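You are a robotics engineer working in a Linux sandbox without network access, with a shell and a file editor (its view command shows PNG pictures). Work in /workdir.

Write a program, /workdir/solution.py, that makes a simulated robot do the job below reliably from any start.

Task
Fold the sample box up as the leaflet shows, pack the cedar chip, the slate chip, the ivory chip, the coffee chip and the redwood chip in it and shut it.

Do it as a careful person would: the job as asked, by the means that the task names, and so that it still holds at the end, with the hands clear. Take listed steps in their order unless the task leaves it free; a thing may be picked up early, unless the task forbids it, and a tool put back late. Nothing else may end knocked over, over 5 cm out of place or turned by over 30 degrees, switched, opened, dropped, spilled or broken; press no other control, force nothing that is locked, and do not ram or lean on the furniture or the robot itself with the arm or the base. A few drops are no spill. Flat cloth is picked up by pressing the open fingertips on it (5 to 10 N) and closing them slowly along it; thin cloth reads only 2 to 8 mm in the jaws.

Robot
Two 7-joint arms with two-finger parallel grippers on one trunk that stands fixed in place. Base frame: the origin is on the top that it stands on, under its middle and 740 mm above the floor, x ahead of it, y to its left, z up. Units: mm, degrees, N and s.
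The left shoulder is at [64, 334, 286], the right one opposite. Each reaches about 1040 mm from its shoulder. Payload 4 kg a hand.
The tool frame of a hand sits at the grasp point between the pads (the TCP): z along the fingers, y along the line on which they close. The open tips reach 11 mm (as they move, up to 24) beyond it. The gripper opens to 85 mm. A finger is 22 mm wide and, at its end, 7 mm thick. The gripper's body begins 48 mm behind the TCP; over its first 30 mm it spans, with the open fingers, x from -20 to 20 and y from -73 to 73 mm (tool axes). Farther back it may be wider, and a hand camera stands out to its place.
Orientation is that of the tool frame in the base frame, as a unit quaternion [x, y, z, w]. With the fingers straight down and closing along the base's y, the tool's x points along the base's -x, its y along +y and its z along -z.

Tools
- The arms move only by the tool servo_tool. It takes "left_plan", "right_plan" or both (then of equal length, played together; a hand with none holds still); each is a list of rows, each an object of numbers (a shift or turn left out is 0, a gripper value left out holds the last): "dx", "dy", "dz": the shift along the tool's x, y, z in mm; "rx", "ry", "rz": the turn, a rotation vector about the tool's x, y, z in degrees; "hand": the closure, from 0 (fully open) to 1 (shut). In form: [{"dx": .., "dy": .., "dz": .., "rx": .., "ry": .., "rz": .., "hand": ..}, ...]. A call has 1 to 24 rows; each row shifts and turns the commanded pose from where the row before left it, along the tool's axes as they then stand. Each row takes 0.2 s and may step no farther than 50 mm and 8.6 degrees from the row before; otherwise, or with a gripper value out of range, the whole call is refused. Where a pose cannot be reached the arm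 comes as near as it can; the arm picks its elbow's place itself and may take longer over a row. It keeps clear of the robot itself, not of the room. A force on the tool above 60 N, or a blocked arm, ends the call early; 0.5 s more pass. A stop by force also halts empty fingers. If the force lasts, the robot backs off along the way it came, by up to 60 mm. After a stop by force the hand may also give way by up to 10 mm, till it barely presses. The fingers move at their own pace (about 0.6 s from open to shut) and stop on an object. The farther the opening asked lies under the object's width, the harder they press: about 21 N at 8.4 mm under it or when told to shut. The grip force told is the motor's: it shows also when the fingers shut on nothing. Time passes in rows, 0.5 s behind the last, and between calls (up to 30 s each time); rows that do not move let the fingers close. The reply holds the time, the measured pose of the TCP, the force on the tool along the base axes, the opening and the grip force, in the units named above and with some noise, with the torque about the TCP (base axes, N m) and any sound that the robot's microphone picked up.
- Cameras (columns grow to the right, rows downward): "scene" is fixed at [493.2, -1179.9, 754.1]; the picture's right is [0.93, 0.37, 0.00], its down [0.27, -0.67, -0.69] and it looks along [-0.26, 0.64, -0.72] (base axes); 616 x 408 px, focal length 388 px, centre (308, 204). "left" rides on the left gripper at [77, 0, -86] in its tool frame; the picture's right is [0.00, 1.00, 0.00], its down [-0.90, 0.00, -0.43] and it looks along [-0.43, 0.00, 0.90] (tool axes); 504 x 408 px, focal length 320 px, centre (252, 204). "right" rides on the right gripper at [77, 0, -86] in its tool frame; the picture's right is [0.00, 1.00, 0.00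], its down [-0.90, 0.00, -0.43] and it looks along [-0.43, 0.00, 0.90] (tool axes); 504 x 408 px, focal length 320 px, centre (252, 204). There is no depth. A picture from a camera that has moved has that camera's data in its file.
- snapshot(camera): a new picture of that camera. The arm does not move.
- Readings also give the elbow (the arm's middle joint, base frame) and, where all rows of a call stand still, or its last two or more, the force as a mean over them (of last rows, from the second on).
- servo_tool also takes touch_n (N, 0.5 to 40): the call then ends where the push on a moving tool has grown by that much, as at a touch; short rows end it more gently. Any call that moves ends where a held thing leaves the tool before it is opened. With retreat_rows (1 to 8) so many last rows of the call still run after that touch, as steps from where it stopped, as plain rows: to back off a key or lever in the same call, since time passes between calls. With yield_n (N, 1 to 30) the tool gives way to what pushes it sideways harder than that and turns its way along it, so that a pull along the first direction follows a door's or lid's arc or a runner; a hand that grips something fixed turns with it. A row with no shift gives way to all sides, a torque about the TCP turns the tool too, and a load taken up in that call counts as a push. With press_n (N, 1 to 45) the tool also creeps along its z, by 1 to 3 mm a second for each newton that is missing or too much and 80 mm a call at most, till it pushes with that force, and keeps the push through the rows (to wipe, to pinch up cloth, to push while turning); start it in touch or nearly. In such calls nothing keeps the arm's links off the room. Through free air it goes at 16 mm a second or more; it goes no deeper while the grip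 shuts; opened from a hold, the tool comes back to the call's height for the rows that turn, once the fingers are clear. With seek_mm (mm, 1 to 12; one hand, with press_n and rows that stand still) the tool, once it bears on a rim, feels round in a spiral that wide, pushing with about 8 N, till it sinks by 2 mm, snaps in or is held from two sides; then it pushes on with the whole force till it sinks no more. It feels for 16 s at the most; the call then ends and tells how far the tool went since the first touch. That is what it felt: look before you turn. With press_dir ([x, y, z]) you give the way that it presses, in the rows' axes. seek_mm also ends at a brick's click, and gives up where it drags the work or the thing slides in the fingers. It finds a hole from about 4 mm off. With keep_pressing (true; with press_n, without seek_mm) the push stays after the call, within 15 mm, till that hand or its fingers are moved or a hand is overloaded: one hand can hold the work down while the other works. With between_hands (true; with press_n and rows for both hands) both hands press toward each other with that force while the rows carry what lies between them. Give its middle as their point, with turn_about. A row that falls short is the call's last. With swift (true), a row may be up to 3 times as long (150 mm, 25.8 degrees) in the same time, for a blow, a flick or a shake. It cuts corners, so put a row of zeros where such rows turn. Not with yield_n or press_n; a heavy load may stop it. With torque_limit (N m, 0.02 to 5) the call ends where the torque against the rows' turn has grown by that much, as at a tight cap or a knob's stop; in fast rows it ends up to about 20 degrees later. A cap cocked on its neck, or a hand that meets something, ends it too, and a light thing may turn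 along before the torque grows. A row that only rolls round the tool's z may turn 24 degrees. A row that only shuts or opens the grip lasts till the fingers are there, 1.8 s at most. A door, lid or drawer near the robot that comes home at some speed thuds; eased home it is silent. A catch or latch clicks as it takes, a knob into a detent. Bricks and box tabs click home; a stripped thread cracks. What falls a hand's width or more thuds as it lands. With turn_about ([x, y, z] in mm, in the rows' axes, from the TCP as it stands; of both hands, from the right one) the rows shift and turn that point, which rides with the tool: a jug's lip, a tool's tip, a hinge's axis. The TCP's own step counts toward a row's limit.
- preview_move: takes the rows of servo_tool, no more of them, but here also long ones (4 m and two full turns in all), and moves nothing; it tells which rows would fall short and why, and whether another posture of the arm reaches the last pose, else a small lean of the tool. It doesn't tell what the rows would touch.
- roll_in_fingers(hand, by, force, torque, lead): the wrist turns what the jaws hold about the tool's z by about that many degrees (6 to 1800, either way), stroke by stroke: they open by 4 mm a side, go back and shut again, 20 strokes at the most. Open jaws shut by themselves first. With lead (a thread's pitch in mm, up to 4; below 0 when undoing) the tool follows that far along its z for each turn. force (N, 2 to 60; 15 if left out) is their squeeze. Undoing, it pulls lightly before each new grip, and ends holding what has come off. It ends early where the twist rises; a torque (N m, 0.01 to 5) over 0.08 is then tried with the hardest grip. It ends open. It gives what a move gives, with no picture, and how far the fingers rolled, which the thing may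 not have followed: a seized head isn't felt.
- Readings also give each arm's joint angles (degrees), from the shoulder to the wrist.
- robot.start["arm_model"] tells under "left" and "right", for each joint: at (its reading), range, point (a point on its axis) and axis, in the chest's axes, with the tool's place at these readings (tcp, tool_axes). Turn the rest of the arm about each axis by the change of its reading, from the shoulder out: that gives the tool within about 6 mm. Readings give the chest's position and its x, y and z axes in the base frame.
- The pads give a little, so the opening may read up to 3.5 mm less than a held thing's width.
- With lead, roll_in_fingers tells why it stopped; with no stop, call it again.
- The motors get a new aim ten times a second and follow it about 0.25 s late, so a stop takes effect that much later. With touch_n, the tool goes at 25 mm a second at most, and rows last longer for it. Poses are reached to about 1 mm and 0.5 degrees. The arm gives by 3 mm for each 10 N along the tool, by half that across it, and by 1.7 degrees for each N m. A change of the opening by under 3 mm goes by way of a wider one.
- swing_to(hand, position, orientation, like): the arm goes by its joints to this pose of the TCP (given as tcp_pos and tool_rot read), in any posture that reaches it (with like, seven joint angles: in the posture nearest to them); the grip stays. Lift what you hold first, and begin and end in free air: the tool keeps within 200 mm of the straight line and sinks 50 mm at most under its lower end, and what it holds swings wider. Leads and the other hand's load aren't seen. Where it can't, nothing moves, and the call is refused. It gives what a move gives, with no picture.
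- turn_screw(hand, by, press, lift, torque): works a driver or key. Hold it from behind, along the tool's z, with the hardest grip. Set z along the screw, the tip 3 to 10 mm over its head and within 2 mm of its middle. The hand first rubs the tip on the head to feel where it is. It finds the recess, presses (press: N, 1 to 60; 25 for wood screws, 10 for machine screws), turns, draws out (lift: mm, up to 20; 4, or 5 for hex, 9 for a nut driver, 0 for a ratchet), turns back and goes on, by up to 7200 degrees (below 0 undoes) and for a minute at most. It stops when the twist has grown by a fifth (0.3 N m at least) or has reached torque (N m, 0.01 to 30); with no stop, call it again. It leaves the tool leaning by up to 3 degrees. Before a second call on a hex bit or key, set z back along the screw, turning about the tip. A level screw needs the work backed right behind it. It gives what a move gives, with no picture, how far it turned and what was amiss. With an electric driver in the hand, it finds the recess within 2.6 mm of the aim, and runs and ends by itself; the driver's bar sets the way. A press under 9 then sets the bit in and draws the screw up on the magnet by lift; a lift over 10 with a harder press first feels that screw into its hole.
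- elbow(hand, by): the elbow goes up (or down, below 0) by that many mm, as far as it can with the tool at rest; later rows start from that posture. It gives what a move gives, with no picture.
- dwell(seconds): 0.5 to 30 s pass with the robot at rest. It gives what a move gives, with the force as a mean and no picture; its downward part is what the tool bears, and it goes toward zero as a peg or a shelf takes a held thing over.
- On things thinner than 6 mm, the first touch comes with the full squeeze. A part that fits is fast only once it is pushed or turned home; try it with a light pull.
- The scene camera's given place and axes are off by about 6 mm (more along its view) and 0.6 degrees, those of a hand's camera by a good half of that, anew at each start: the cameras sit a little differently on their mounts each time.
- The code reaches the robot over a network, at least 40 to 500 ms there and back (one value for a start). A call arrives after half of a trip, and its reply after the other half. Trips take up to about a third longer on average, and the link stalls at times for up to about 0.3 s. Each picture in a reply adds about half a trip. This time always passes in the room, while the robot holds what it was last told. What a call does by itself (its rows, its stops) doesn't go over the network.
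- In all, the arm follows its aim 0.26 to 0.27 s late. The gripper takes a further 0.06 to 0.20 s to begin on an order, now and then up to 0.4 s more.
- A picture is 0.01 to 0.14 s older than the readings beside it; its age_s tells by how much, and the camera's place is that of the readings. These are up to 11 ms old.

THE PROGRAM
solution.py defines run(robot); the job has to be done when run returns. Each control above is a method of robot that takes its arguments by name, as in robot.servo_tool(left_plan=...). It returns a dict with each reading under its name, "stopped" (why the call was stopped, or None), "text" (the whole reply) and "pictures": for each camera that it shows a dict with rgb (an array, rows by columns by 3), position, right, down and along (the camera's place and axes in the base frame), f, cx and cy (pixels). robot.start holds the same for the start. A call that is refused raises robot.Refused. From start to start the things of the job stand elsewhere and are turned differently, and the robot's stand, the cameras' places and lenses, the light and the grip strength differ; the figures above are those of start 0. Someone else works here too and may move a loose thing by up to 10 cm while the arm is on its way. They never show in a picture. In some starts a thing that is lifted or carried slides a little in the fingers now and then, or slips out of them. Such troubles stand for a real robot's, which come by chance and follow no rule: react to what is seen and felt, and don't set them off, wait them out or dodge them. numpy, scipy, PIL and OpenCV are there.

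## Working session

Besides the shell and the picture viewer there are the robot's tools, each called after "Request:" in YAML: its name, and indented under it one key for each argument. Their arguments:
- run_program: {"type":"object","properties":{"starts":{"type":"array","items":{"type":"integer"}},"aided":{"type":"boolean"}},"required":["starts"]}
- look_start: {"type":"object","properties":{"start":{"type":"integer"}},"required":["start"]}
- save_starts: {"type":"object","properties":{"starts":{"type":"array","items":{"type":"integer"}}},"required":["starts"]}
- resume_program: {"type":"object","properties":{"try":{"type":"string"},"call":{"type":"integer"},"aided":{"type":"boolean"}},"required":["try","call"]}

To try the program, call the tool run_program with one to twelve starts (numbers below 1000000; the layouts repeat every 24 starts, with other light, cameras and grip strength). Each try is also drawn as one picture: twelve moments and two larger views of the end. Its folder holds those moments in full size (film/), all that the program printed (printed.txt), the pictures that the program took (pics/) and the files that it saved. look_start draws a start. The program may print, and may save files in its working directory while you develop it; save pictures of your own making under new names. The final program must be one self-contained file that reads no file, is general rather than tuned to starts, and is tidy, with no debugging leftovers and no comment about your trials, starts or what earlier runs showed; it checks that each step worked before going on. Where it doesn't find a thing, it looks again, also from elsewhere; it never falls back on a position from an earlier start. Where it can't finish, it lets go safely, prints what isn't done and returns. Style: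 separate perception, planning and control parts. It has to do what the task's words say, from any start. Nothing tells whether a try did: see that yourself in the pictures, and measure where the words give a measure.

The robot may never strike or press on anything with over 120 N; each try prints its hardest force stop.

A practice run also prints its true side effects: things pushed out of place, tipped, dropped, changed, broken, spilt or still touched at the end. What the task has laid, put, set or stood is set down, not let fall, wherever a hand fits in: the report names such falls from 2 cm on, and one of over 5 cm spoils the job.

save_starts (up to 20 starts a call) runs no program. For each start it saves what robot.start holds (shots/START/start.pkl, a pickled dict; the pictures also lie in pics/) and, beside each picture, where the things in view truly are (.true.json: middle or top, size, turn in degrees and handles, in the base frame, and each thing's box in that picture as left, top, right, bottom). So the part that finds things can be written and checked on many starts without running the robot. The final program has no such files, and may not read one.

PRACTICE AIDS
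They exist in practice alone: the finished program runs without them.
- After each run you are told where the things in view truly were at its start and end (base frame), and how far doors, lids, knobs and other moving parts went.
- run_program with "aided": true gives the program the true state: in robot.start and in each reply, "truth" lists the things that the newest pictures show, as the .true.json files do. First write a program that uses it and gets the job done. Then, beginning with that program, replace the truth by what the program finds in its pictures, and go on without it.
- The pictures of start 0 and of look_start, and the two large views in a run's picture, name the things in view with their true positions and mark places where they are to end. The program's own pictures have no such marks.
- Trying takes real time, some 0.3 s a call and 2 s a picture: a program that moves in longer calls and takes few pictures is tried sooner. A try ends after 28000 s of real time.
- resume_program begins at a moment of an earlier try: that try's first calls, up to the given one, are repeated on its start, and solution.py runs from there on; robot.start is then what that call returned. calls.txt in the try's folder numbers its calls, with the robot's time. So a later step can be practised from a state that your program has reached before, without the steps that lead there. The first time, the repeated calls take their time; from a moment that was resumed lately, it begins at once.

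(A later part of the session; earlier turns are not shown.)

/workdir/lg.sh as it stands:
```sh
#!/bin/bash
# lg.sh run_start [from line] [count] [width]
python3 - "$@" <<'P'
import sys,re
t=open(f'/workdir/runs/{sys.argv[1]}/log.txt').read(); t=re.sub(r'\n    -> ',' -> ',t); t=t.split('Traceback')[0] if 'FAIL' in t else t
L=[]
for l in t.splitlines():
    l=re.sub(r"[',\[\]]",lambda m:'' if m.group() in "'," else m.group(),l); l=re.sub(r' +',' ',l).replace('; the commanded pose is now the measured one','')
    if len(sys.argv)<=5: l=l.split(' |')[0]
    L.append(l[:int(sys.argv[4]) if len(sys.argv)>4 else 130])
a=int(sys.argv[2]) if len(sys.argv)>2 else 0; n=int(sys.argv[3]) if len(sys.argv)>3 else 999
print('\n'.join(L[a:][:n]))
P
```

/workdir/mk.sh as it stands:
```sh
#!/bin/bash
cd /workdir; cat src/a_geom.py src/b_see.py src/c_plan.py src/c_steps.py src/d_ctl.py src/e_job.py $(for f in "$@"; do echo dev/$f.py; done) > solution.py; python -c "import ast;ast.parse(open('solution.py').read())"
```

Request:
run_program:
  starts: [0,1,3,8,13,18,21,23]
  aided: true

```text
start 0: the program ran to its end; ended at 1613 s after 742 calls; force stops 0; side effects: none; picture: runs/094_start0/film.png
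truly, at the start (base frame, mm): sample box middle [281.0, -527.0, 2.0], turned -162.0 degrees; cedar chip middle [75.0, -124.0, 10.0], turned 111.0 degrees; sample box inside top [282.0, -528.0, 3.0], turned -162.0 degrees; slate chip middle [378.0, -195.0, 10.0], turned -8.0 degrees; ivory chip middle [256.0, -277.0, 10.0], turned -79.0 degrees; coffee chip middle [243.0, -176.0, 10.0], turned 18.0 degrees; redwood chip middle [136.0, -235.0, 10.0], turned 88.0 degrees; sample box left back ear middle [444.0, -590.0, 2.0], turned to 0.0 degrees (shut 90.0, open 0.0); sample box left lid wing middle [468.0, -697.0, 2.0], turned to 0.0 degrees (shut 90.0, open 0.0); sample box left side middle [411.0, -485.0, 2.0], turned to 0.0 degrees (shut 90.0, open 0.0); sample box back wall middle [315.0, -632.0, 2.0], turned to -0.0 degrees (shut 90.0, open 0.0); sample box lid middle [348.0, -732.0, 2.0], turned to -0.0 degrees (shut 90.0, open 0.0); sample box left front ear middle [376.0, -378.0, 2.0], turned to -0.0 degrees (shut 90.0, open 0.0); sample box lid flap middle [379.0, -829.0, 2.0], turned to 0.0 degrees (shut 90.0, open 0.0); sample box front wall middle [247.0, -421.0, 2.0], turned to -0.0 degrees (shut 90.0, open 0.0); sample box right back ear middle [186.0, -673.0, 2.0], turned to 0.0 degrees (shut 90.0, open 0.0)
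truly, at the end (base frame, mm): sample box inside top [251.0, -250.0, 3.0], turned -64.0 degrees; sample box lid middle [253.0, -249.0, 47.0], turned to 91.0 degrees (shut 90.0, open 0.0); sample box wall top middle [174.0, -287.0, 50.0], turned to 80.9 degrees (shut 90.0, open 0.0); sample box inner wall middle [177.0, -286.0, 27.0], turned to 98.1 degrees (shut 90.0, open 0.0); sample box lid flap middle [181.0, -284.0, 26.0], turned to 92.6 degrees (shut 90.0, open 0.0); sample box front wall middle [171.0, -289.0, 26.0], turned to 89.5 degrees (shut 90.0, open 0.0); sample box back wall middle [327.0, -214.0, 26.0], turned to 90.5 degrees (shut 90.0, open 0.0); sample box left side middle [201.0, -151.0, 26.0], turned to 89.8 degrees (shut 90.0, open 0.0); sample box right lid wing middle [298.0, -347.0, 29.0], turned to 87.9 degrees (shut 90.0, open 0.0); sample box right side middle [298.0, -351.0, 26.0], turned to 90.3 degrees (shut 90.0, open 0.0); leaflet middle [-59.0, -645.0, 133.0], turned 89.0 degrees; green t-shirt middle [242.0, 54.0, 41.0], its own corners (two of the hem, then the upper outer ends) [[378.0, 10.0, 2.0], [242.0, 35.0, 1.0], [328.0, 131.0, 3.0], [312.0, -25.0, 1.0]], the middle of its top edge [102.0, 63.0, 9.0], 13% lying open
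truly, parts that move: sample box left back ear turns from 90 (shut) to 0 (open) degrees: 0 at the start, -46.4 to 150 on the way, 90 at the end; sample box left lid wing turns from 90 (shut) to 0 (open) degrees: 0 at the start, 0 to 103.5 on the way, 87.7 at the end; sample box left side turns from 90 (shut) to 0 (open) degrees: 0 at the start, 0 to 151.2 on the way, 89.8 at the end; sample box back wall turns from 90 (shut) to 0 (open) degrees: -0 at the start, -2.6 to 90.5 on the way, 90.5 at the end; sample box lid turns from 90 (shut) to 0 (open) degrees: -0 at the start, -2.6 to 91 on the way, 91 at the end; sample box left front ear turns from 90 (shut) to 0 (open) degrees: -0 at the start, -46.4 to 141.8 on the way, 89.6 at the end; sample box lid flap turns from 90 (shut) to 0 (open) degrees: 0 at the start, 0 to 155.4 on the way, 92.6 at the end; sample box front wall turns from 90 (shut) to 0 (open) degrees: -0 at the start, -0 to 90.8 on the way, 89.5 at the end
DONE
calls 742 cpu 136 fw90 wt81 iw98 bw90 lid91 lf93 rs90 rfe90 rbe90 rlw88 ls90 lfe90 lbe90 llw88

start 1: the program ran to its end; ended at 1753 s after 772 calls; force stops 0; side effects: none; picture: runs/094_start1/film.png
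truly, at the start (base frame, mm): sample box middle [275.0, -756.0, 2.0], turned 161.0 degrees; cedar chip middle [368.0, -376.0, 10.0], turned -52.0 degrees; sample box inside top [274.0, -758.0, 3.0], turned 161.0 degrees; slate chip middle [316.0, -260.0, 10.0], turned 137.0 degrees; ivory chip middle [189.0, -441.0, 10.0], turned -157.0 degrees; coffee chip middle [156.0, -239.0, 10.0], turned 83.0 degrees; redwood chip middle [153.0, -333.0, 10.0], turned -178.0 degrees; leaflet middle [-64.0, -649.0, 133.0], turned 72.0 degrees; sample box right back ear middle [110.0, -815.0, 2.0], turned to 0.0 degrees (shut 90.0, open 0.0); sample box right lid wing middle [84.0, -922.0, 2.0], turned to 0.0 degrees (shut 90.0, open 0.0); sample box right side middle [147.0, -711.0, 2.0], turned to 0.0 degrees (shut 90.0, open 0.0); sample box back wall middle [238.0, -861.0, 2.0], turned to 0.0 degrees (shut 90.0, open 0.0); sample box lid middle [203.0, -960.0, 2.0], turned to 0.0 degrees (shut 90.0, open 0.0); sample box right front ear middle [184.0, -605.0, 2.0], turned to 0.0 degrees (shut 90.0, open 0.0); sample box lid flap middle [170.0, -1056.0, 2.0], turned to -0.0 degrees (shut 90.0, open 0.0); green t-shirt middle [242.0, -46.0, 41.0], its own corners (two of the hem, then the upper outer ends) [[378.0, -90.0, 2.0], [242.0, -65.0, 1.0], [328.0, 31.0, 3.0], [312.0, -125.0, 1.0]], the middle of its top edge [102.0, -37.0, 9.0], 13% lying open
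truly, at the end (base frame, mm): sample box middle [328.0, -397.0, 2.0], turned -60.0 degrees; cedar chip middle [284.0, -363.0, 13.0], turned 120.0 degrees; sample box inside top [330.0, -396.0, 3.0], turned -60.0 degrees; slate chip middle [361.0, -379.0, 13.0], turned -60.0 degrees; coffee chip middle [283.0, -363.0, 32.0], turned 119.0 degrees; redwood chip middle [349.0, -450.0, 32.0], turned 120.0 degrees; sample box lid middle [332.0, -395.0, 49.0], turned to 90.0 degrees (shut 90.0, open 0.0); sample box wall top middle [256.0, -439.0, 50.0], turned to 80.4 degrees (shut 90.0, open 0.0); sample box lid flap middle [263.0, -435.0, 29.0], turned to 94.9 degrees (shut 90.0, open 0.0); sample box inner wall middle [259.0, -437.0, 27.0], turned to 98.6 degrees (shut 90.0, open 0.0); sample box front wall middle [253.0, -440.0, 26.0], turned to 89.5 degrees (shut 90.0, open 0.0); sample box right lid wing middle [383.0, -490.0, 30.0], turned to 87.8 degrees (shut 90.0, open 0.0); sample box left lid wing middle [276.0, -303.0, 30.0], turned to 87.8 degrees (shut 90.0, open 0.0); sample box back wall middle [403.0, -354.0, 26.0], turned to 90.5 degrees (shut 90.0, open 0.0); sample box right side middle [384.0, -494.0, 26.0], turned to 89.8 degrees (shut 90.0, open 0.0); sample box left side middle [273.0, -300.0, 26.0], turned to 89.7 degrees (shut 90.0, open 0.0)
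truly, parts that move: sample box right back ear turns from 90 (shut) to 0 (open) degrees: 0 at the start, -40.5 to 147.6 on the way, 89.5 at the end; sample box right lid wing turns from 90 (shut) to 0 (open) degrees: 0 at the start, 0 to 104 on the way, 87.8 at the end; sample box right side turns from 90 (shut) to 0 (open) degrees: 0 at the start, 0 to 149.7 on the way, 89.8 at the end; sample box back wall turns from 90 (shut) to 0 (open) degrees: 0 at the start, -2.3 to 90.5 on the way, 90.5 at the end; sample box lid turns from 90 (shut) to 0 (open) degrees: 0 at the start, -1.6 to 90 on the way, 90 at the end; sample box right front ear turns from 90 (shut) to 0 (open) degrees: 0 at the start, -40.6 to 144.8 on the way, 89.6 at the end; sample box lid flap turns from 90 (shut) to 0 (open) degrees: -0 at the start, -0 to 159.1 on the way, 94.9 at the end; sample box inner wall turns from 90 (shut) to 0 (open) degrees: 0 at the start, 0 to 107.6 on the way, 98.6 at the end
DONE
calls 772 cpu 134 fw90 wt80 iw99 bw90 lid90 lf95 rs90 rfe90 rbe90 rlw88 ls90 lfe90 lbe90 llw88

start 3: the program ran to its end; ended at 1684 s after 702 calls; force stops 0; side effects: none; picture: runs/094_start3/film.png
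truly, at the start (base frame, mm): sample box middle [289.0, -526.0, 2.0], turned -165.0 degrees; cedar chip middle [304.0, -269.0, 10.0], turned 113.0 degrees; sample box inside top [290.0, -528.0, 3.0], turned -165.0 degrees; slate chip middle [390.0, -124.0, 10.0], turned 46.0 degrees; ivory chip middle [224.0, -144.0, 10.0], turned 160.0 degrees; coffee chip middle [31.0, -172.0, 10.0], turned 56.0 degrees; redwood chip middle [185.0, -259.0, 10.0], turned 61.0 degrees; sample box left side middle [420.0, -492.0, 2.0], turned to 0.0 degrees (shut 90.0, open 0.0); sample box left front ear middle [392.0, -383.0, 2.0], turned to -0.0 degrees (shut 90.0, open 0.0); sample box left back ear middle [448.0, -599.0, 2.0], turned to 0.0 degrees (shut 90.0, open 0.0); sample box front wall middle [261.0, -419.0, 2.0], turned to -0.0 degrees (shut 90.0, open 0.0); sample box wall top middle [254.0, -393.0, 2.0], turned to -0.0 degrees (shut 90.0, open 0.0); sample box back wall middle [317.0, -633.0, 2.0], turned to -0.0 degrees (shut 90.0, open 0.0); sample box inner wall middle [247.0, -367.0, 2.0], turned to -0.0 degrees (shut 90.0, open 0.0); green t-shirt middle [242.0, 54.0, 41.0], its own corners (two of the hem, then the upper outer ends) [[378.0, 10.0, 2.0], [242.0, 35.0, 1.0], [328.0, 131.0, 3.0], [312.0, -25.0, 1.0]], the middle of its top edge [102.0, 63.0, 9.0], 13% lying open; sample box left lid wing middle [466.0, -707.0, 2.0], turned to 0.0 degrees (shut 90.0, open 0.0)
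truly, at the end (base frame, mm): sample box middle [288.0, -360.0, 2.0], turned -63.0 degrees; cedar chip middle [291.0, -413.0, 32.0], turned 116.0 degrees; sample box inside top [290.0, -359.0, 3.0], turned -63.0 degrees; slate chip middle [292.0, -415.0, 13.0], turned -64.0 degrees; ivory chip middle [240.0, -325.0, 32.0], turned -64.0 degrees; coffee chip middle [246.0, -321.0, 13.0], turned 116.0 degrees; sample box left lid wing middle [241.0, -263.0, 30.0], turned to 87.7 degrees (shut 90.0, open 0.0); sample box left side middle [238.0, -260.0, 26.0], turned to 89.4 degrees (shut 90.0, open 0.0); sample box lid middle [292.0, -358.0, 49.0], turned to 90.1 degrees (shut 90.0, open 0.0); sample box wall top middle [213.0, -397.0, 50.0], turned to 81.3 degrees (shut 90.0, open 0.0); sample box lid flap middle [222.0, -393.0, 28.0], turned to 96.1 degrees (shut 90.0, open 0.0); sample box inner wall middle [217.0, -395.0, 27.0], turned to 97.7 degrees (shut 90.0, open 0.0); sample box left back ear middle [325.0, -247.0, 26.0], turned to 90.0 degrees (shut 90.0, open 0.0); sample box front wall middle [211.0, -398.0, 26.0], turned to 89.5 degrees (shut 90.0, open 0.0); sample box back wall middle [365.0, -321.0, 26.0], turned to 90.5 degrees (shut 90.0, open 0.0); sample box right side middle [338.0, -460.0, 26.0], turned to 89.2 degrees (shut 90.0, open 0.0)
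truly, parts that move: sample box left side turns from 90 (shut) to 0 (open) degrees: 0 at the start, 0 to 153.4 on the way, 89.4 at the end; sample box left front ear turns from 90 (shut) to 0 (open) degrees: -0 at the start, -54.5 to 141.4 on the way, 89.6 at the end; sample box left back ear turns from 90 (shut) to 0 (open) degrees: 0 at the start, -54.5 to 147.1 on the way, 90 at the end; sample box front wall turns from 90 (shut) to 0 (open) degrees: -0 at the start, -0 to 90.6 on the way, 89.5 at the end; sample box wall top turns from 90 (shut) to 0 (open) degrees: -0 at the start, -0 to 97.8 on the way, 81.3 at the end; sample box back wall turns from 90 (shut) to 0 (open) degrees: -0 at the start, -2.4 to 90.5 on the way, 90.5 at the end; sample box inner wall turns from 90 (shut) to 0 (open) degrees: -0 at the start, -0 to 109 on the way, 97.7 at the end; sample box left lid wing turns from 90 (shut) to 0 (open) degrees: 0 at the start, 0 to 104.7 on the way, 87.7 at the end
DONE
calls 702 cpu 114 fw90 wt81 iw98 bw90 lid90 lf96 rs89 rfe90 rbe90 rlw87 ls89 lfe90 lbe90 llw88

start 8: the program ran to its end; ended at 2077 s after 866 calls; force stops 0; side effects: none; picture: runs/094_start8/film.png
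truly, at the start (base frame, mm): sample box middle [198.0, -501.0, 2.0], turned -177.0 degrees; cedar chip middle [219.0, -113.0, 10.0], turned 79.0 degrees; sample box inside top [198.0, -503.0, 3.0], turned -177.0 degrees; slate chip middle [337.0, -223.0, 10.0], turned 142.0 degrees; ivory chip middle [236.0, -248.0, 10.0], turned 103.0 degrees; coffee chip middle [70.0, -91.0, 10.0], turned 115.0 degrees; redwood chip middle [34.0, -206.0, 10.0], turned -101.0 degrees; sample box left side middle [333.0, -494.0, 2.0], turned to 0.0 degrees (shut 90.0, open 0.0); green t-shirt middle [192.0, 104.0, 41.0], its own corners (two of the hem, then the upper outer ends) [[328.0, 60.0, 2.0], [192.0, 86.0, 1.0], [278.0, 181.0, 3.0], [262.0, 25.0, 1.0]], the middle of its top edge [52.0, 113.0, 9.0], 13% lying open; sample box left back ear middle [339.0, -604.0, 2.0], turned to 0.0 degrees (shut 90.0, open 0.0); sample box left front ear middle [327.0, -382.0, 2.0], turned to -0.0 degrees (shut 90.0, open 0.0); sample box left lid wing middle [335.0, -714.0, 2.0], turned to 0.0 degrees (shut 90.0, open 0.0); sample box back wall middle [204.0, -612.0, 2.0], turned to -0.0 degrees (shut 90.0, open 0.0); sample box front wall middle [192.0, -391.0, 2.0], turned to -0.0 degrees (shut 90.0, open 0.0); sample box wall top middle [190.0, -363.0, 2.0], turned to -0.0 degrees (shut 90.0, open 0.0); sample box inner wall middle [189.0, -336.0, 2.0], turned to -0.0 degrees (shut 90.0, open 0.0)
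truly, at the end (base frame, mm): sample box inside top [270.0, -278.0, 3.0], turned -61.0 degrees; sample box lid middle [272.0, -277.0, 50.0], turned to 89.3 degrees (shut 90.0, open 0.0); sample box wall top middle [195.0, -319.0, 50.0], turned to 85.6 degrees (shut 90.0, open 0.0); sample box lid flap middle [201.0, -316.0, 30.0], turned to 92.4 degrees (shut 90.0, open 0.0); sample box inner wall middle [198.0, -317.0, 27.0], turned to 93.6 degrees (shut 90.0, open 0.0); sample box right lid wing middle [321.0, -373.0, 31.0], turned to 87.9 degrees (shut 90.0, open 0.0); sample box front wall middle [192.0, -321.0, 26.0], turned to 89.4 degrees (shut 90.0, open 0.0); sample box back wall middle [344.0, -237.0, 26.0], turned to 90.5 degrees (shut 90.0, open 0.0); sample box right side middle [322.0, -376.0, 26.0], turned to 90.5 degrees (shut 90.0, open 0.0); sample box left lid wing middle [217.0, -184.0, 31.0], turned to 87.8 degrees (shut 90.0, open 0.0); sample box left side middle [214.0, -181.0, 26.0], turned to 89.7 degrees (shut 90.0, open 0.0); green t-shirt middle [192.0, 104.0, 41.0], its own corners (two of the hem, then the upper outer ends) [[328.0, 60.0, 2.0], [192.0, 86.0, 1.0], [278.0, 181.0, 3.0], [262.0, 25.0, 1.0]], the middle of its top edge [52.0, 113.0, 9.0], 13% lying open
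truly, parts that move: sample box left side turns from 90 (shut) to 0 (open) degrees: 0 at the start, 0 to 151.5 on the way, 89.7 at the end; sample box left back ear turns from 90 (shut) to 0 (open) degrees: 0 at the start, -47.6 to 156.2 on the way, 91.6 at the end; sample box left front ear turns from 90 (shut) to 0 (open) degrees: -0 at the start, -47.7 to 152.1 on the way, 89.6 at the end; sample box left lid wing turns from 90 (shut) to 0 (open) degrees: 0 at the start, 0 to 103.8 on the way, 87.8 at the end; sample box back wall turns from 90 (shut) to 0 (open) degrees: -0 at the start, -2.7 to 90.5 on the way, 90.5 at the end; sample box front wall turns from 90 (shut) to 0 (open) degrees: -0 at the start, -0 to 90.6 on the way, 89.4 at the end; sample box wall top turns from 90 (shut) to 0 (open) degrees: -0 at the start, -0 to 98.3 on the way, 85.6 at the end; sample box inner wall turns from 90 (shut) to 0 (open) degrees: -0 at the start, -0 to 104.1 on the way, 93.6 at the end
DONE
calls 866 cpu 178 fw89 wt86 iw94 bw90 lid89 lf92 rs90 rfe90 rbe89 rlw88 ls90 lfe90 lbe92 llw88

start 13: the program ran to its end; ended at 1557 s after 658 calls; force stops 0; side effects: none; picture: runs/094_start13/film.png
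truly, at the start (base frame, mm): sample box middle [278.0, -432.0, 2.0], turned -169.0 degrees; cedar chip middle [312.0, -31.0, 10.0], turned -117.0 degrees; sample box inside top [279.0, -433.0, 3.0], turned -169.0 degrees; slate chip middle [384.0, -128.0, 10.0], turned 121.0 degrees; ivory chip middle [188.0, -202.0, 10.0], turned 22.0 degrees; coffee chip middle [84.0, -143.0, 10.0], turned 170.0 degrees; redwood chip middle [197.0, -37.0, 10.0], turned -122.0 degrees; sample box left lid wing middle [442.0, -624.0, 2.0], turned to 0.0 degrees (shut 90.0, open 0.0); sample box left back ear middle [432.0, -515.0, 2.0], turned to 0.0 degrees (shut 90.0, open 0.0); sample box left side middle [412.0, -407.0, 2.0], turned to 0.0 degrees (shut 90.0, open 0.0); sample box lid middle [318.0, -644.0, 2.0], turned to 0.0 degrees (shut 90.0, open 0.0); sample box back wall middle [299.0, -541.0, 2.0], turned to -0.0 degrees (shut 90.0, open 0.0); sample box lid flap middle [336.0, -744.0, 2.0], turned to 0.0 degrees (shut 90.0, open 0.0); sample box left front ear middle [391.0, -296.0, 2.0], turned to -0.0 degrees (shut 90.0, open 0.0); sample box right lid wing middle [195.0, -670.0, 2.0], turned to 0.0 degrees (shut 90.0, open 0.0); sample box right back ear middle [165.0, -565.0, 2.0], turned to 0.0 degrees (shut 90.0, open 0.0)
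truly, at the end (base frame, mm): sample box inside top [266.0, -272.0, 3.0], turned -66.0 degrees; sample box lid middle [270.0, -270.0, 46.0], turned to 94.7 degrees (shut 90.0, open 0.0); sample box wall top middle [188.0, -307.0, 50.0], turned to 80.0 degrees (shut 90.0, open 0.0); sample box back wall middle [344.0, -236.0, 26.0], turned to 87.6 degrees (shut 90.0, open 0.0); sample box inner wall middle [191.0, -305.0, 27.0], turned to 99.0 degrees (shut 90.0, open 0.0); sample box right lid wing middle [313.0, -369.0, 27.0], turned to 88.1 degrees (shut 90.0, open 0.0); sample box lid flap middle [198.0, -302.0, 23.0], turned to 93.6 degrees (shut 90.0, open 0.0); sample box front wall middle [185.0, -308.0, 26.0], turned to 89.5 degrees (shut 90.0, open 0.0); sample box right side middle [310.0, -374.0, 26.0], turned to 91.6 degrees (shut 90.0, open 0.0); sample box left lid wing middle [224.0, -172.0, 28.0], turned to 87.8 degrees (shut 90.0, open 0.0); sample box left side middle [218.0, -171.0, 26.0], turned to 89.7 degrees (shut 90.0, open 0.0); green t-shirt middle [242.0, 154.0, 41.0], its own corners (two of the hem, then the upper outer ends) [[378.0, 110.0, 2.0], [242.0, 136.0, 1.0], [328.0, 231.0, 3.0], [312.0, 75.0, 1.0]], the middle of its top edge [102.0, 163.0, 9.0], 13% lying open
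truly, parts that move: sample box left lid wing turns from 90 (shut) to 0 (open) degrees: 0 at the start, 0 to 104.5 on the way, 87.8 at the end; sample box left back ear turns from 90 (shut) to 0 (open) degrees: 0 at the start, -46.3 to 143.5 on the way, 89.5 at the end; sample box left side turns from 90 (shut) to 0 (open) degrees: 0 at the start, 0 to 151.1 on the way, 89.7 at the end; sample box lid turns from 90 (shut) to 0 (open) degrees: 0 at the start, -1.3 to 94.7 on the way, 94.7 at the end; sample box back wall turns from 90 (shut) to 0 (open) degrees: -0 at the start, -2.4 to 90.5 on the way, 87.6 at the end; sample box lid flap turns from 90 (shut) to 0 (open) degrees: 0 at the start, 0 to 159.2 on the way, 93.6 at the end; sample box left front ear turns from 90 (shut) to 0 (open) degrees: -0 at the start, -46.3 to 143.3 on the way, 89.6 at the end; sample box right lid wing turns from 90 (shut) to 0 (open) degrees: 0 at the start, 0 to 105.2 on the way, 88.1 at the end
DONE
calls 658 cpu 100 fw90 wt80 iw99 bw88 lid95 lf94 rs92 rfe90 rbe90 rlw88 ls90 lfe90 lbe90 llw88

start 18: the program ran to its end; ended at 1629 s after 741 calls; force stops 0; side effects: none; picture: runs/094_start18/film.png
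truly, at the start (base frame, mm): sample box middle [318.0, -671.0, 2.0], turned 179.0 degrees; cedar chip middle [283.0, -331.0, 10.0], turned -67.0 degrees; sample box inside top [318.0, -672.0, 3.0], turned 179.0 degrees; slate chip middle [381.0, -377.0, 10.0], turned -84.0 degrees; ivory chip middle [174.0, -216.0, 10.0], turned -12.0 degrees; coffee chip middle [296.0, -231.0, 10.0], turned -48.0 degrees; redwood chip middle [164.0, -332.0, 10.0], turned -3.0 degrees; sample box left front ear middle [456.0, -561.0, 2.0], turned to -0.0 degrees (shut 90.0, open 0.0); sample box left side middle [454.0, -673.0, 2.0], turned to 0.0 degrees (shut 90.0, open 0.0); sample box front wall middle [320.0, -560.0, 2.0], turned to -0.0 degrees (shut 90.0, open 0.0); sample box wall top middle [321.0, -532.0, 2.0], turned to -0.0 degrees (shut 90.0, open 0.0); sample box inner wall middle [321.0, -506.0, 2.0], turned to -0.0 degrees (shut 90.0, open 0.0); sample box left back ear middle [451.0, -783.0, 2.0], turned to 0.0 degrees (shut 90.0, open 0.0); sample box back wall middle [316.0, -781.0, 2.0], turned to -0.0 degrees (shut 90.0, open 0.0); sample box right front ear middle [185.0, -556.0, 2.0], turned to -0.0 degrees (shut 90.0, open 0.0); sample box right side middle [182.0, -668.0, 2.0], turned to 0.0 degrees (shut 90.0, open 0.0)
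truly, at the end (base frame, mm): sample box middle [323.0, -352.0, 2.0], turned -61.0 degrees; cedar chip middle [279.0, -316.0, 13.0], turned 120.0 degrees; sample box inside top [325.0, -351.0, 3.0], turned -61.0 degrees; slate chip middle [358.0, -332.0, 13.0], turned 119.0 degrees; ivory chip middle [284.0, -316.0, 32.0], turned 119.0 degrees; coffee chip middle [331.0, -407.0, 13.0], turned -61.0 degrees; redwood chip middle [332.0, -407.0, 32.0], turned -61.0 degrees; sample box lid middle [327.0, -350.0, 49.0], turned to 89.9 degrees (shut 90.0, open 0.0); sample box wall top middle [250.0, -393.0, 50.0], turned to 80.5 degrees (shut 90.0, open 0.0); sample box lid flap middle [257.0, -389.0, 29.0], turned to 92.7 degrees (shut 90.0, open 0.0); sample box inner wall middle [254.0, -391.0, 27.0], turned to 98.5 degrees (shut 90.0, open 0.0); sample box right lid wing middle [377.0, -445.0, 30.0], turned to 87.7 degrees (shut 90.0, open 0.0); sample box front wall middle [247.0, -394.0, 26.0], turned to 89.5 degrees (shut 90.0, open 0.0); sample box back wall middle [398.0, -309.0, 26.0], turned to 90.5 degrees (shut 90.0, open 0.0); sample box right side middle [378.0, -449.0, 26.0], turned to 89.3 degrees (shut 90.0, open 0.0); sample box left lid wing middle [271.0, -257.0, 30.0], turned to 87.7 degrees (shut 90.0, open 0.0)
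truly, parts that move: sample box left front ear turns from 90 (shut) to 0 (open) degrees: -0 at the start, -38.8 to 143.7 on the way, 89.6 at the end; sample box left side turns from 90 (shut) to 0 (open) degrees: 0 at the start, 0 to 149.2 on the way, 89.2 at the end; sample box front wall turns from 90 (shut) to 0 (open) degrees: -0 at the start, -0 to 90 on the way, 89.5 at the end; sample box wall top turns from 90 (shut) to 0 (open) degrees: -0 at the start, -0 to 97.8 on the way, 80.5 at the end; sample box inner wall turns from 90 (shut) to 0 (open) degrees: -0 at the start, -0 to 109.3 on the way, 98.5 at the end; sample box left back ear turns from 90 (shut) to 0 (open) degrees: 0 at the start, -38.7 to 143.3 on the way, 90 at the end; sample box back wall turns from 90 (shut) to 0 (open) degrees: -0 at the start, -2.3 to 90.6 on the way, 90.5 at the end; sample box right front ear turns from 90 (shut) to 0 (open) degrees: -0 at the start, -34.3 to 143.2 on the way, 89.6 at the end
DONE
calls 741 cpu 144 fw90 wt80 iw98 bw90 lid90 lf93 rs89 rfe90 rbe90 rlw88 ls89 lfe90 lbe90 llw88

start 21: the program ran to its end; ended at 1691 s after 669 calls; force stops 0; side effects: none; picture: runs/094_start21/film.png
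truly, at the start (base frame, mm): sample box middle [236.0, -461.0, 2.0], turned -177.0 degrees; cedar chip middle [88.0, -191.0, 10.0], turned 15.0 degrees; sample box inside top [236.0, -463.0, 3.0], turned -177.0 degrees; slate chip middle [150.0, -90.0, 10.0], turned -121.0 degrees; ivory chip middle [332.0, -144.0, 10.0], turned -176.0 degrees; coffee chip middle [188.0, -193.0, 10.0], turned 33.0 degrees; redwood chip middle [24.0, -101.0, 10.0], turned 77.0 degrees; sample box left side middle [371.0, -453.0, 2.0], turned to 0.0 degrees (shut 90.0, open 0.0); sample box left back ear middle [378.0, -563.0, 2.0], turned to 0.0 degrees (shut 90.0, open 0.0); sample box left front ear middle [364.0, -340.0, 2.0], turned to -0.0 degrees (shut 90.0, open 0.0); sample box left lid wing middle [375.0, -672.0, 2.0], turned to 0.0 degrees (shut 90.0, open 0.0); sample box back wall middle [243.0, -571.0, 2.0], turned to -0.0 degrees (shut 90.0, open 0.0); sample box front wall middle [229.0, -350.0, 2.0], turned to -0.0 degrees (shut 90.0, open 0.0); sample box lid middle [249.0, -677.0, 2.0], turned to 0.0 degrees (shut 90.0, open 0.0); sample box wall top middle [227.0, -323.0, 2.0], turned to -0.0 degrees (shut 90.0, open 0.0); sample box inner wall middle [226.0, -296.0, 2.0], turned to -0.0 degrees (shut 90.0, open 0.0)
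truly, at the end (base frame, mm): sample box inside top [257.0, -310.0, 3.0], turned -74.0 degrees; sample box lid middle [262.0, -309.0, 46.0], turned to 94.9 degrees (shut 90.0, open 0.0); sample box wall top middle [175.0, -334.0, 50.0], turned to 82.9 degrees (shut 90.0, open 0.0); sample box back wall middle [340.0, -287.0, 26.0], turned to 87.5 degrees (shut 90.0, open 0.0); sample box right lid wing middle [289.0, -413.0, 27.0], turned to 88.0 degrees (shut 90.0, open 0.0); sample box inner wall middle [179.0, -333.0, 27.0], turned to 96.2 degrees (shut 90.0, open 0.0); sample box lid flap middle [187.0, -330.0, 23.0], turned to 95.5 degrees (shut 90.0, open 0.0); sample box right side middle [285.0, -418.0, 26.0], turned to 91.2 degrees (shut 90.0, open 0.0); sample box front wall middle [172.0, -334.0, 26.0], turned to 89.4 degrees (shut 90.0, open 0.0); sample box left lid wing middle [231.0, -206.0, 27.0], turned to 87.8 degrees (shut 90.0, open 0.0); sample box left side middle [225.0, -204.0, 26.0], turned to 89.9 degrees (shut 90.0, open 0.0); green t-shirt middle [192.0, 104.0, 41.0], its own corners (two of the hem, then the upper outer ends) [[328.0, 60.0, 2.0], [192.0, 86.0, 1.0], [278.0, 181.0, 3.0], [262.0, 25.0, 1.0]], the middle of its top edge [52.0, 113.0, 9.0], 13% lying open
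truly, parts that move: sample box left side turns from 90 (shut) to 0 (open) degrees: 0 at the start, 0 to 153.9 on the way, 89.9 at the end; sample box left back ear turns from 90 (shut) to 0 (open) degrees: 0 at the start, -56.4 to 149.2 on the way, 90 at the end; sample box left front ear turns from 90 (shut) to 0 (open) degrees: -0 at the start, -56.4 to 142.6 on the way, 89.6 at the end; sample box left lid wing turns from 90 (shut) to 0 (open) degrees: 0 at the start, 0 to 104.1 on the way, 87.8 at the end; sample box back wall turns from 90 (shut) to 0 (open) degrees: -0 at the start, -2.4 to 90.5 on the way, 87.5 at the end; sample box front wall turns from 90 (shut) to 0 (open) degrees: -0 at the start, -0 to 90.6 on the way, 89.4 at the end; sample box lid turns from 90 (shut) to 0 (open) degrees: 0 at the start, -1.9 to 94.9 on the way, 94.9 at the end; sample box wall top turns from 90 (shut) to 0 (open) degrees: -0 at the start, -0 to 98.4 on the way, 82.9 at the end
DONE
calls 669 cpu 131 fw89 wt83 iw96 bw88 lid95 lf96 rs91 rfe90 rbe90 rlw88 ls90 lfe90 lbe90 llw88

start 23: the program ran to its end; ended at 1719 s after 705 calls; force stops 0; side effects: none; picture: runs/094_start23/film.png
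truly, at the start (base frame, mm): sample box middle [165.0, -532.0, 2.0], turned -146.0 degrees; cedar chip middle [316.0, -271.0, 10.0], turned 145.0 degrees; sample box inside top [166.0, -534.0, 3.0], turned -146.0 degrees; slate chip middle [286.0, -63.0, 10.0], turned -147.0 degrees; ivory chip middle [206.0, -120.0, 10.0], turned 173.0 degrees; redwood chip middle [198.0, -242.0, 10.0], turned -101.0 degrees; sample box left lid wing middle [393.0, -642.0, 2.0], turned to 0.0 degrees (shut 90.0, open 0.0); sample box left back ear middle [339.0, -547.0, 2.0], turned to 0.0 degrees (shut 90.0, open 0.0); sample box lid middle [287.0, -711.0, 2.0], turned to -0.0 degrees (shut 90.0, open 0.0); sample box lid flap middle [344.0, -794.0, 2.0], turned to 0.0 degrees (shut 90.0, open 0.0); sample box back wall middle [228.0, -624.0, 2.0], turned to -0.0 degrees (shut 90.0, open 0.0); sample box left side middle [277.0, -456.0, 2.0], turned to 0.0 degrees (shut 90.0, open 0.0); sample box right lid wing middle [185.0, -784.0, 2.0], turned to 0.0 degrees (shut 90.0, open 0.0); sample box right back ear middle [115.0, -700.0, 2.0], turned to 0.0 degrees (shut 90.0, open 0.0); sample box left front ear middle [213.0, -363.0, 2.0], turned to -0.0 degrees (shut 90.0, open 0.0)
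truly, at the end (base frame, mm): sample box lid middle [278.0, -276.0, 56.0], turned to 88.5 degrees (shut 90.0, open 0.0); sample box wall top middle [197.0, -316.0, 50.0], turned to 80.3 degrees (shut 90.0, open 0.0); sample box lid flap middle [205.0, -312.0, 42.0], turned to 93.5 degrees (shut 90.0, open 0.0); sample box right lid wing middle [322.0, -374.0, 37.0], turned to 88.5 degrees (shut 90.0, open 0.0); sample box back wall middle [350.0, -241.0, 26.0], turned to 87.2 degrees (shut 90.0, open 0.0); sample box inner wall middle [200.0, -314.0, 27.0], turned to 98.7 degrees (shut 90.0, open 0.0); sample box left lid wing middle [227.0, -181.0, 37.0], turned to 87.7 degrees (shut 90.0, open 0.0); sample box front wall middle [194.0, -318.0, 26.0], turned to 89.5 degrees (shut 90.0, open 0.0); sample box right side middle [321.0, -379.0, 26.0], turned to 91.4 degrees (shut 90.0, open 0.0); sample box left side middle [222.0, -179.0, 26.0], turned to 89.6 degrees (shut 90.0, open 0.0); green t-shirt middle [192.0, 104.0, 41.0], its own corners (two of the hem, then the upper outer ends) [[328.0, 60.0, 2.0], [192.0, 86.0, 1.0], [278.0, 181.0, 3.0], [262.0, 25.0, 1.0]], the middle of its top edge [52.0, 113.0, 9.0], 13% lying open
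truly, parts that move: sample box left lid wing turns from 90 (shut) to 0 (open) degrees: 0 at the start, 0 to 104.2 on the way, 87.7 at the end; sample box left back ear turns from 90 (shut) to 0 (open) degrees: 0 at the start, -41.5 to 146.5 on the way, 90 at the end; sample box lid turns from 90 (shut) to 0 (open) degrees: -0 at the start, -3.4 to 88.5 on the way, 88.5 at the end; sample box lid flap turns from 90 (shut) to 0 (open) degrees: 0 at the start, 0 to 158.5 on the way, 93.5 at the end; sample box back wall turns from 90 (shut) to 0 (open) degrees: -0 at the start, -2.4 to 90.5 on the way, 87.2 at the end; sample box left side turns from 90 (shut) to 0 (open) degrees: 0 at the start, 0 to 149.9 on the way, 89.6 at the end; sample box right lid wing turns from 90 (shut) to 0 (open) degrees: 0 at the start, 0 to 104.8 on the way, 88.5 at the end; sample box right back ear turns from 90 (shut) to 0 (open) degrees: 0 at the start, -56.6 to 147 on the way, 89.5 at the end
DONE
calls 705 cpu 112 fw90 wt80 iw99 bw87 lid88 lf94 rs91 rfe90 rbe90 rlw88 ls90 lfe90 lbe90 llw88
```

```bash
cd /workdir && ls runs | tail -12 && wc -l src/* dev/* && cat mk.sh && cat lg.sh
```

```text
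091_start6
091_start9
092_start6
093_start6
094_start0
094_start1
094_start13
094_start18
094_start21
094_start23
094_start3
094_start8
    232 src/a_geom.py
    510 src/b_see.py
    597 src/c_plan.py
    379 src/c_steps.py
    157 src/d_ctl.py
    653 src/e_job.py
    110 dev/aid.py
     66 dev/base.py
     17 dev/cands.py
     30 dev/e1.py
     19 dev/e2.py
     35 dev/e3.py
     39 dev/e4.py
     36 dev/e5.py
     12 dev/e6.py
      8 dev/e7.py
     16 dev/evalsee.py
     38 dev/f1.py
     15 dev/f2.py
     17 dev/f3.py
     55 dev/fake.py
    588 dev/g0.py
     28 dev/g1.py
      4 dev/g2.py
      6 dev/g3.py
     26 dev/j1.py
      7 dev/j2.py
     34 dev/lib.py
     20 dev/m1.py
      7 dev/m2.py
      2 dev/mem.sh
      8 dev/off.py
      0 dev/old
     13 dev/p0.py
     21 dev/p1.py
     21 dev/p2.py
     14 dev/p3.py
     19 dev/p4.py
      6 dev/p5.py
     15 dev/p6.py
      9 dev/p7.py
      0 dev/rooms.pkl
     14 dev/rooms.py
     11 dev/see.py
     11 dev/sheet.py
     11 dev/show.py
     20 dev/survey.py
      5 dev/t1.py
     13 dev/t2.py
     12 dev/view.py
   3986 totalwc: dev/old: Is a directory
```

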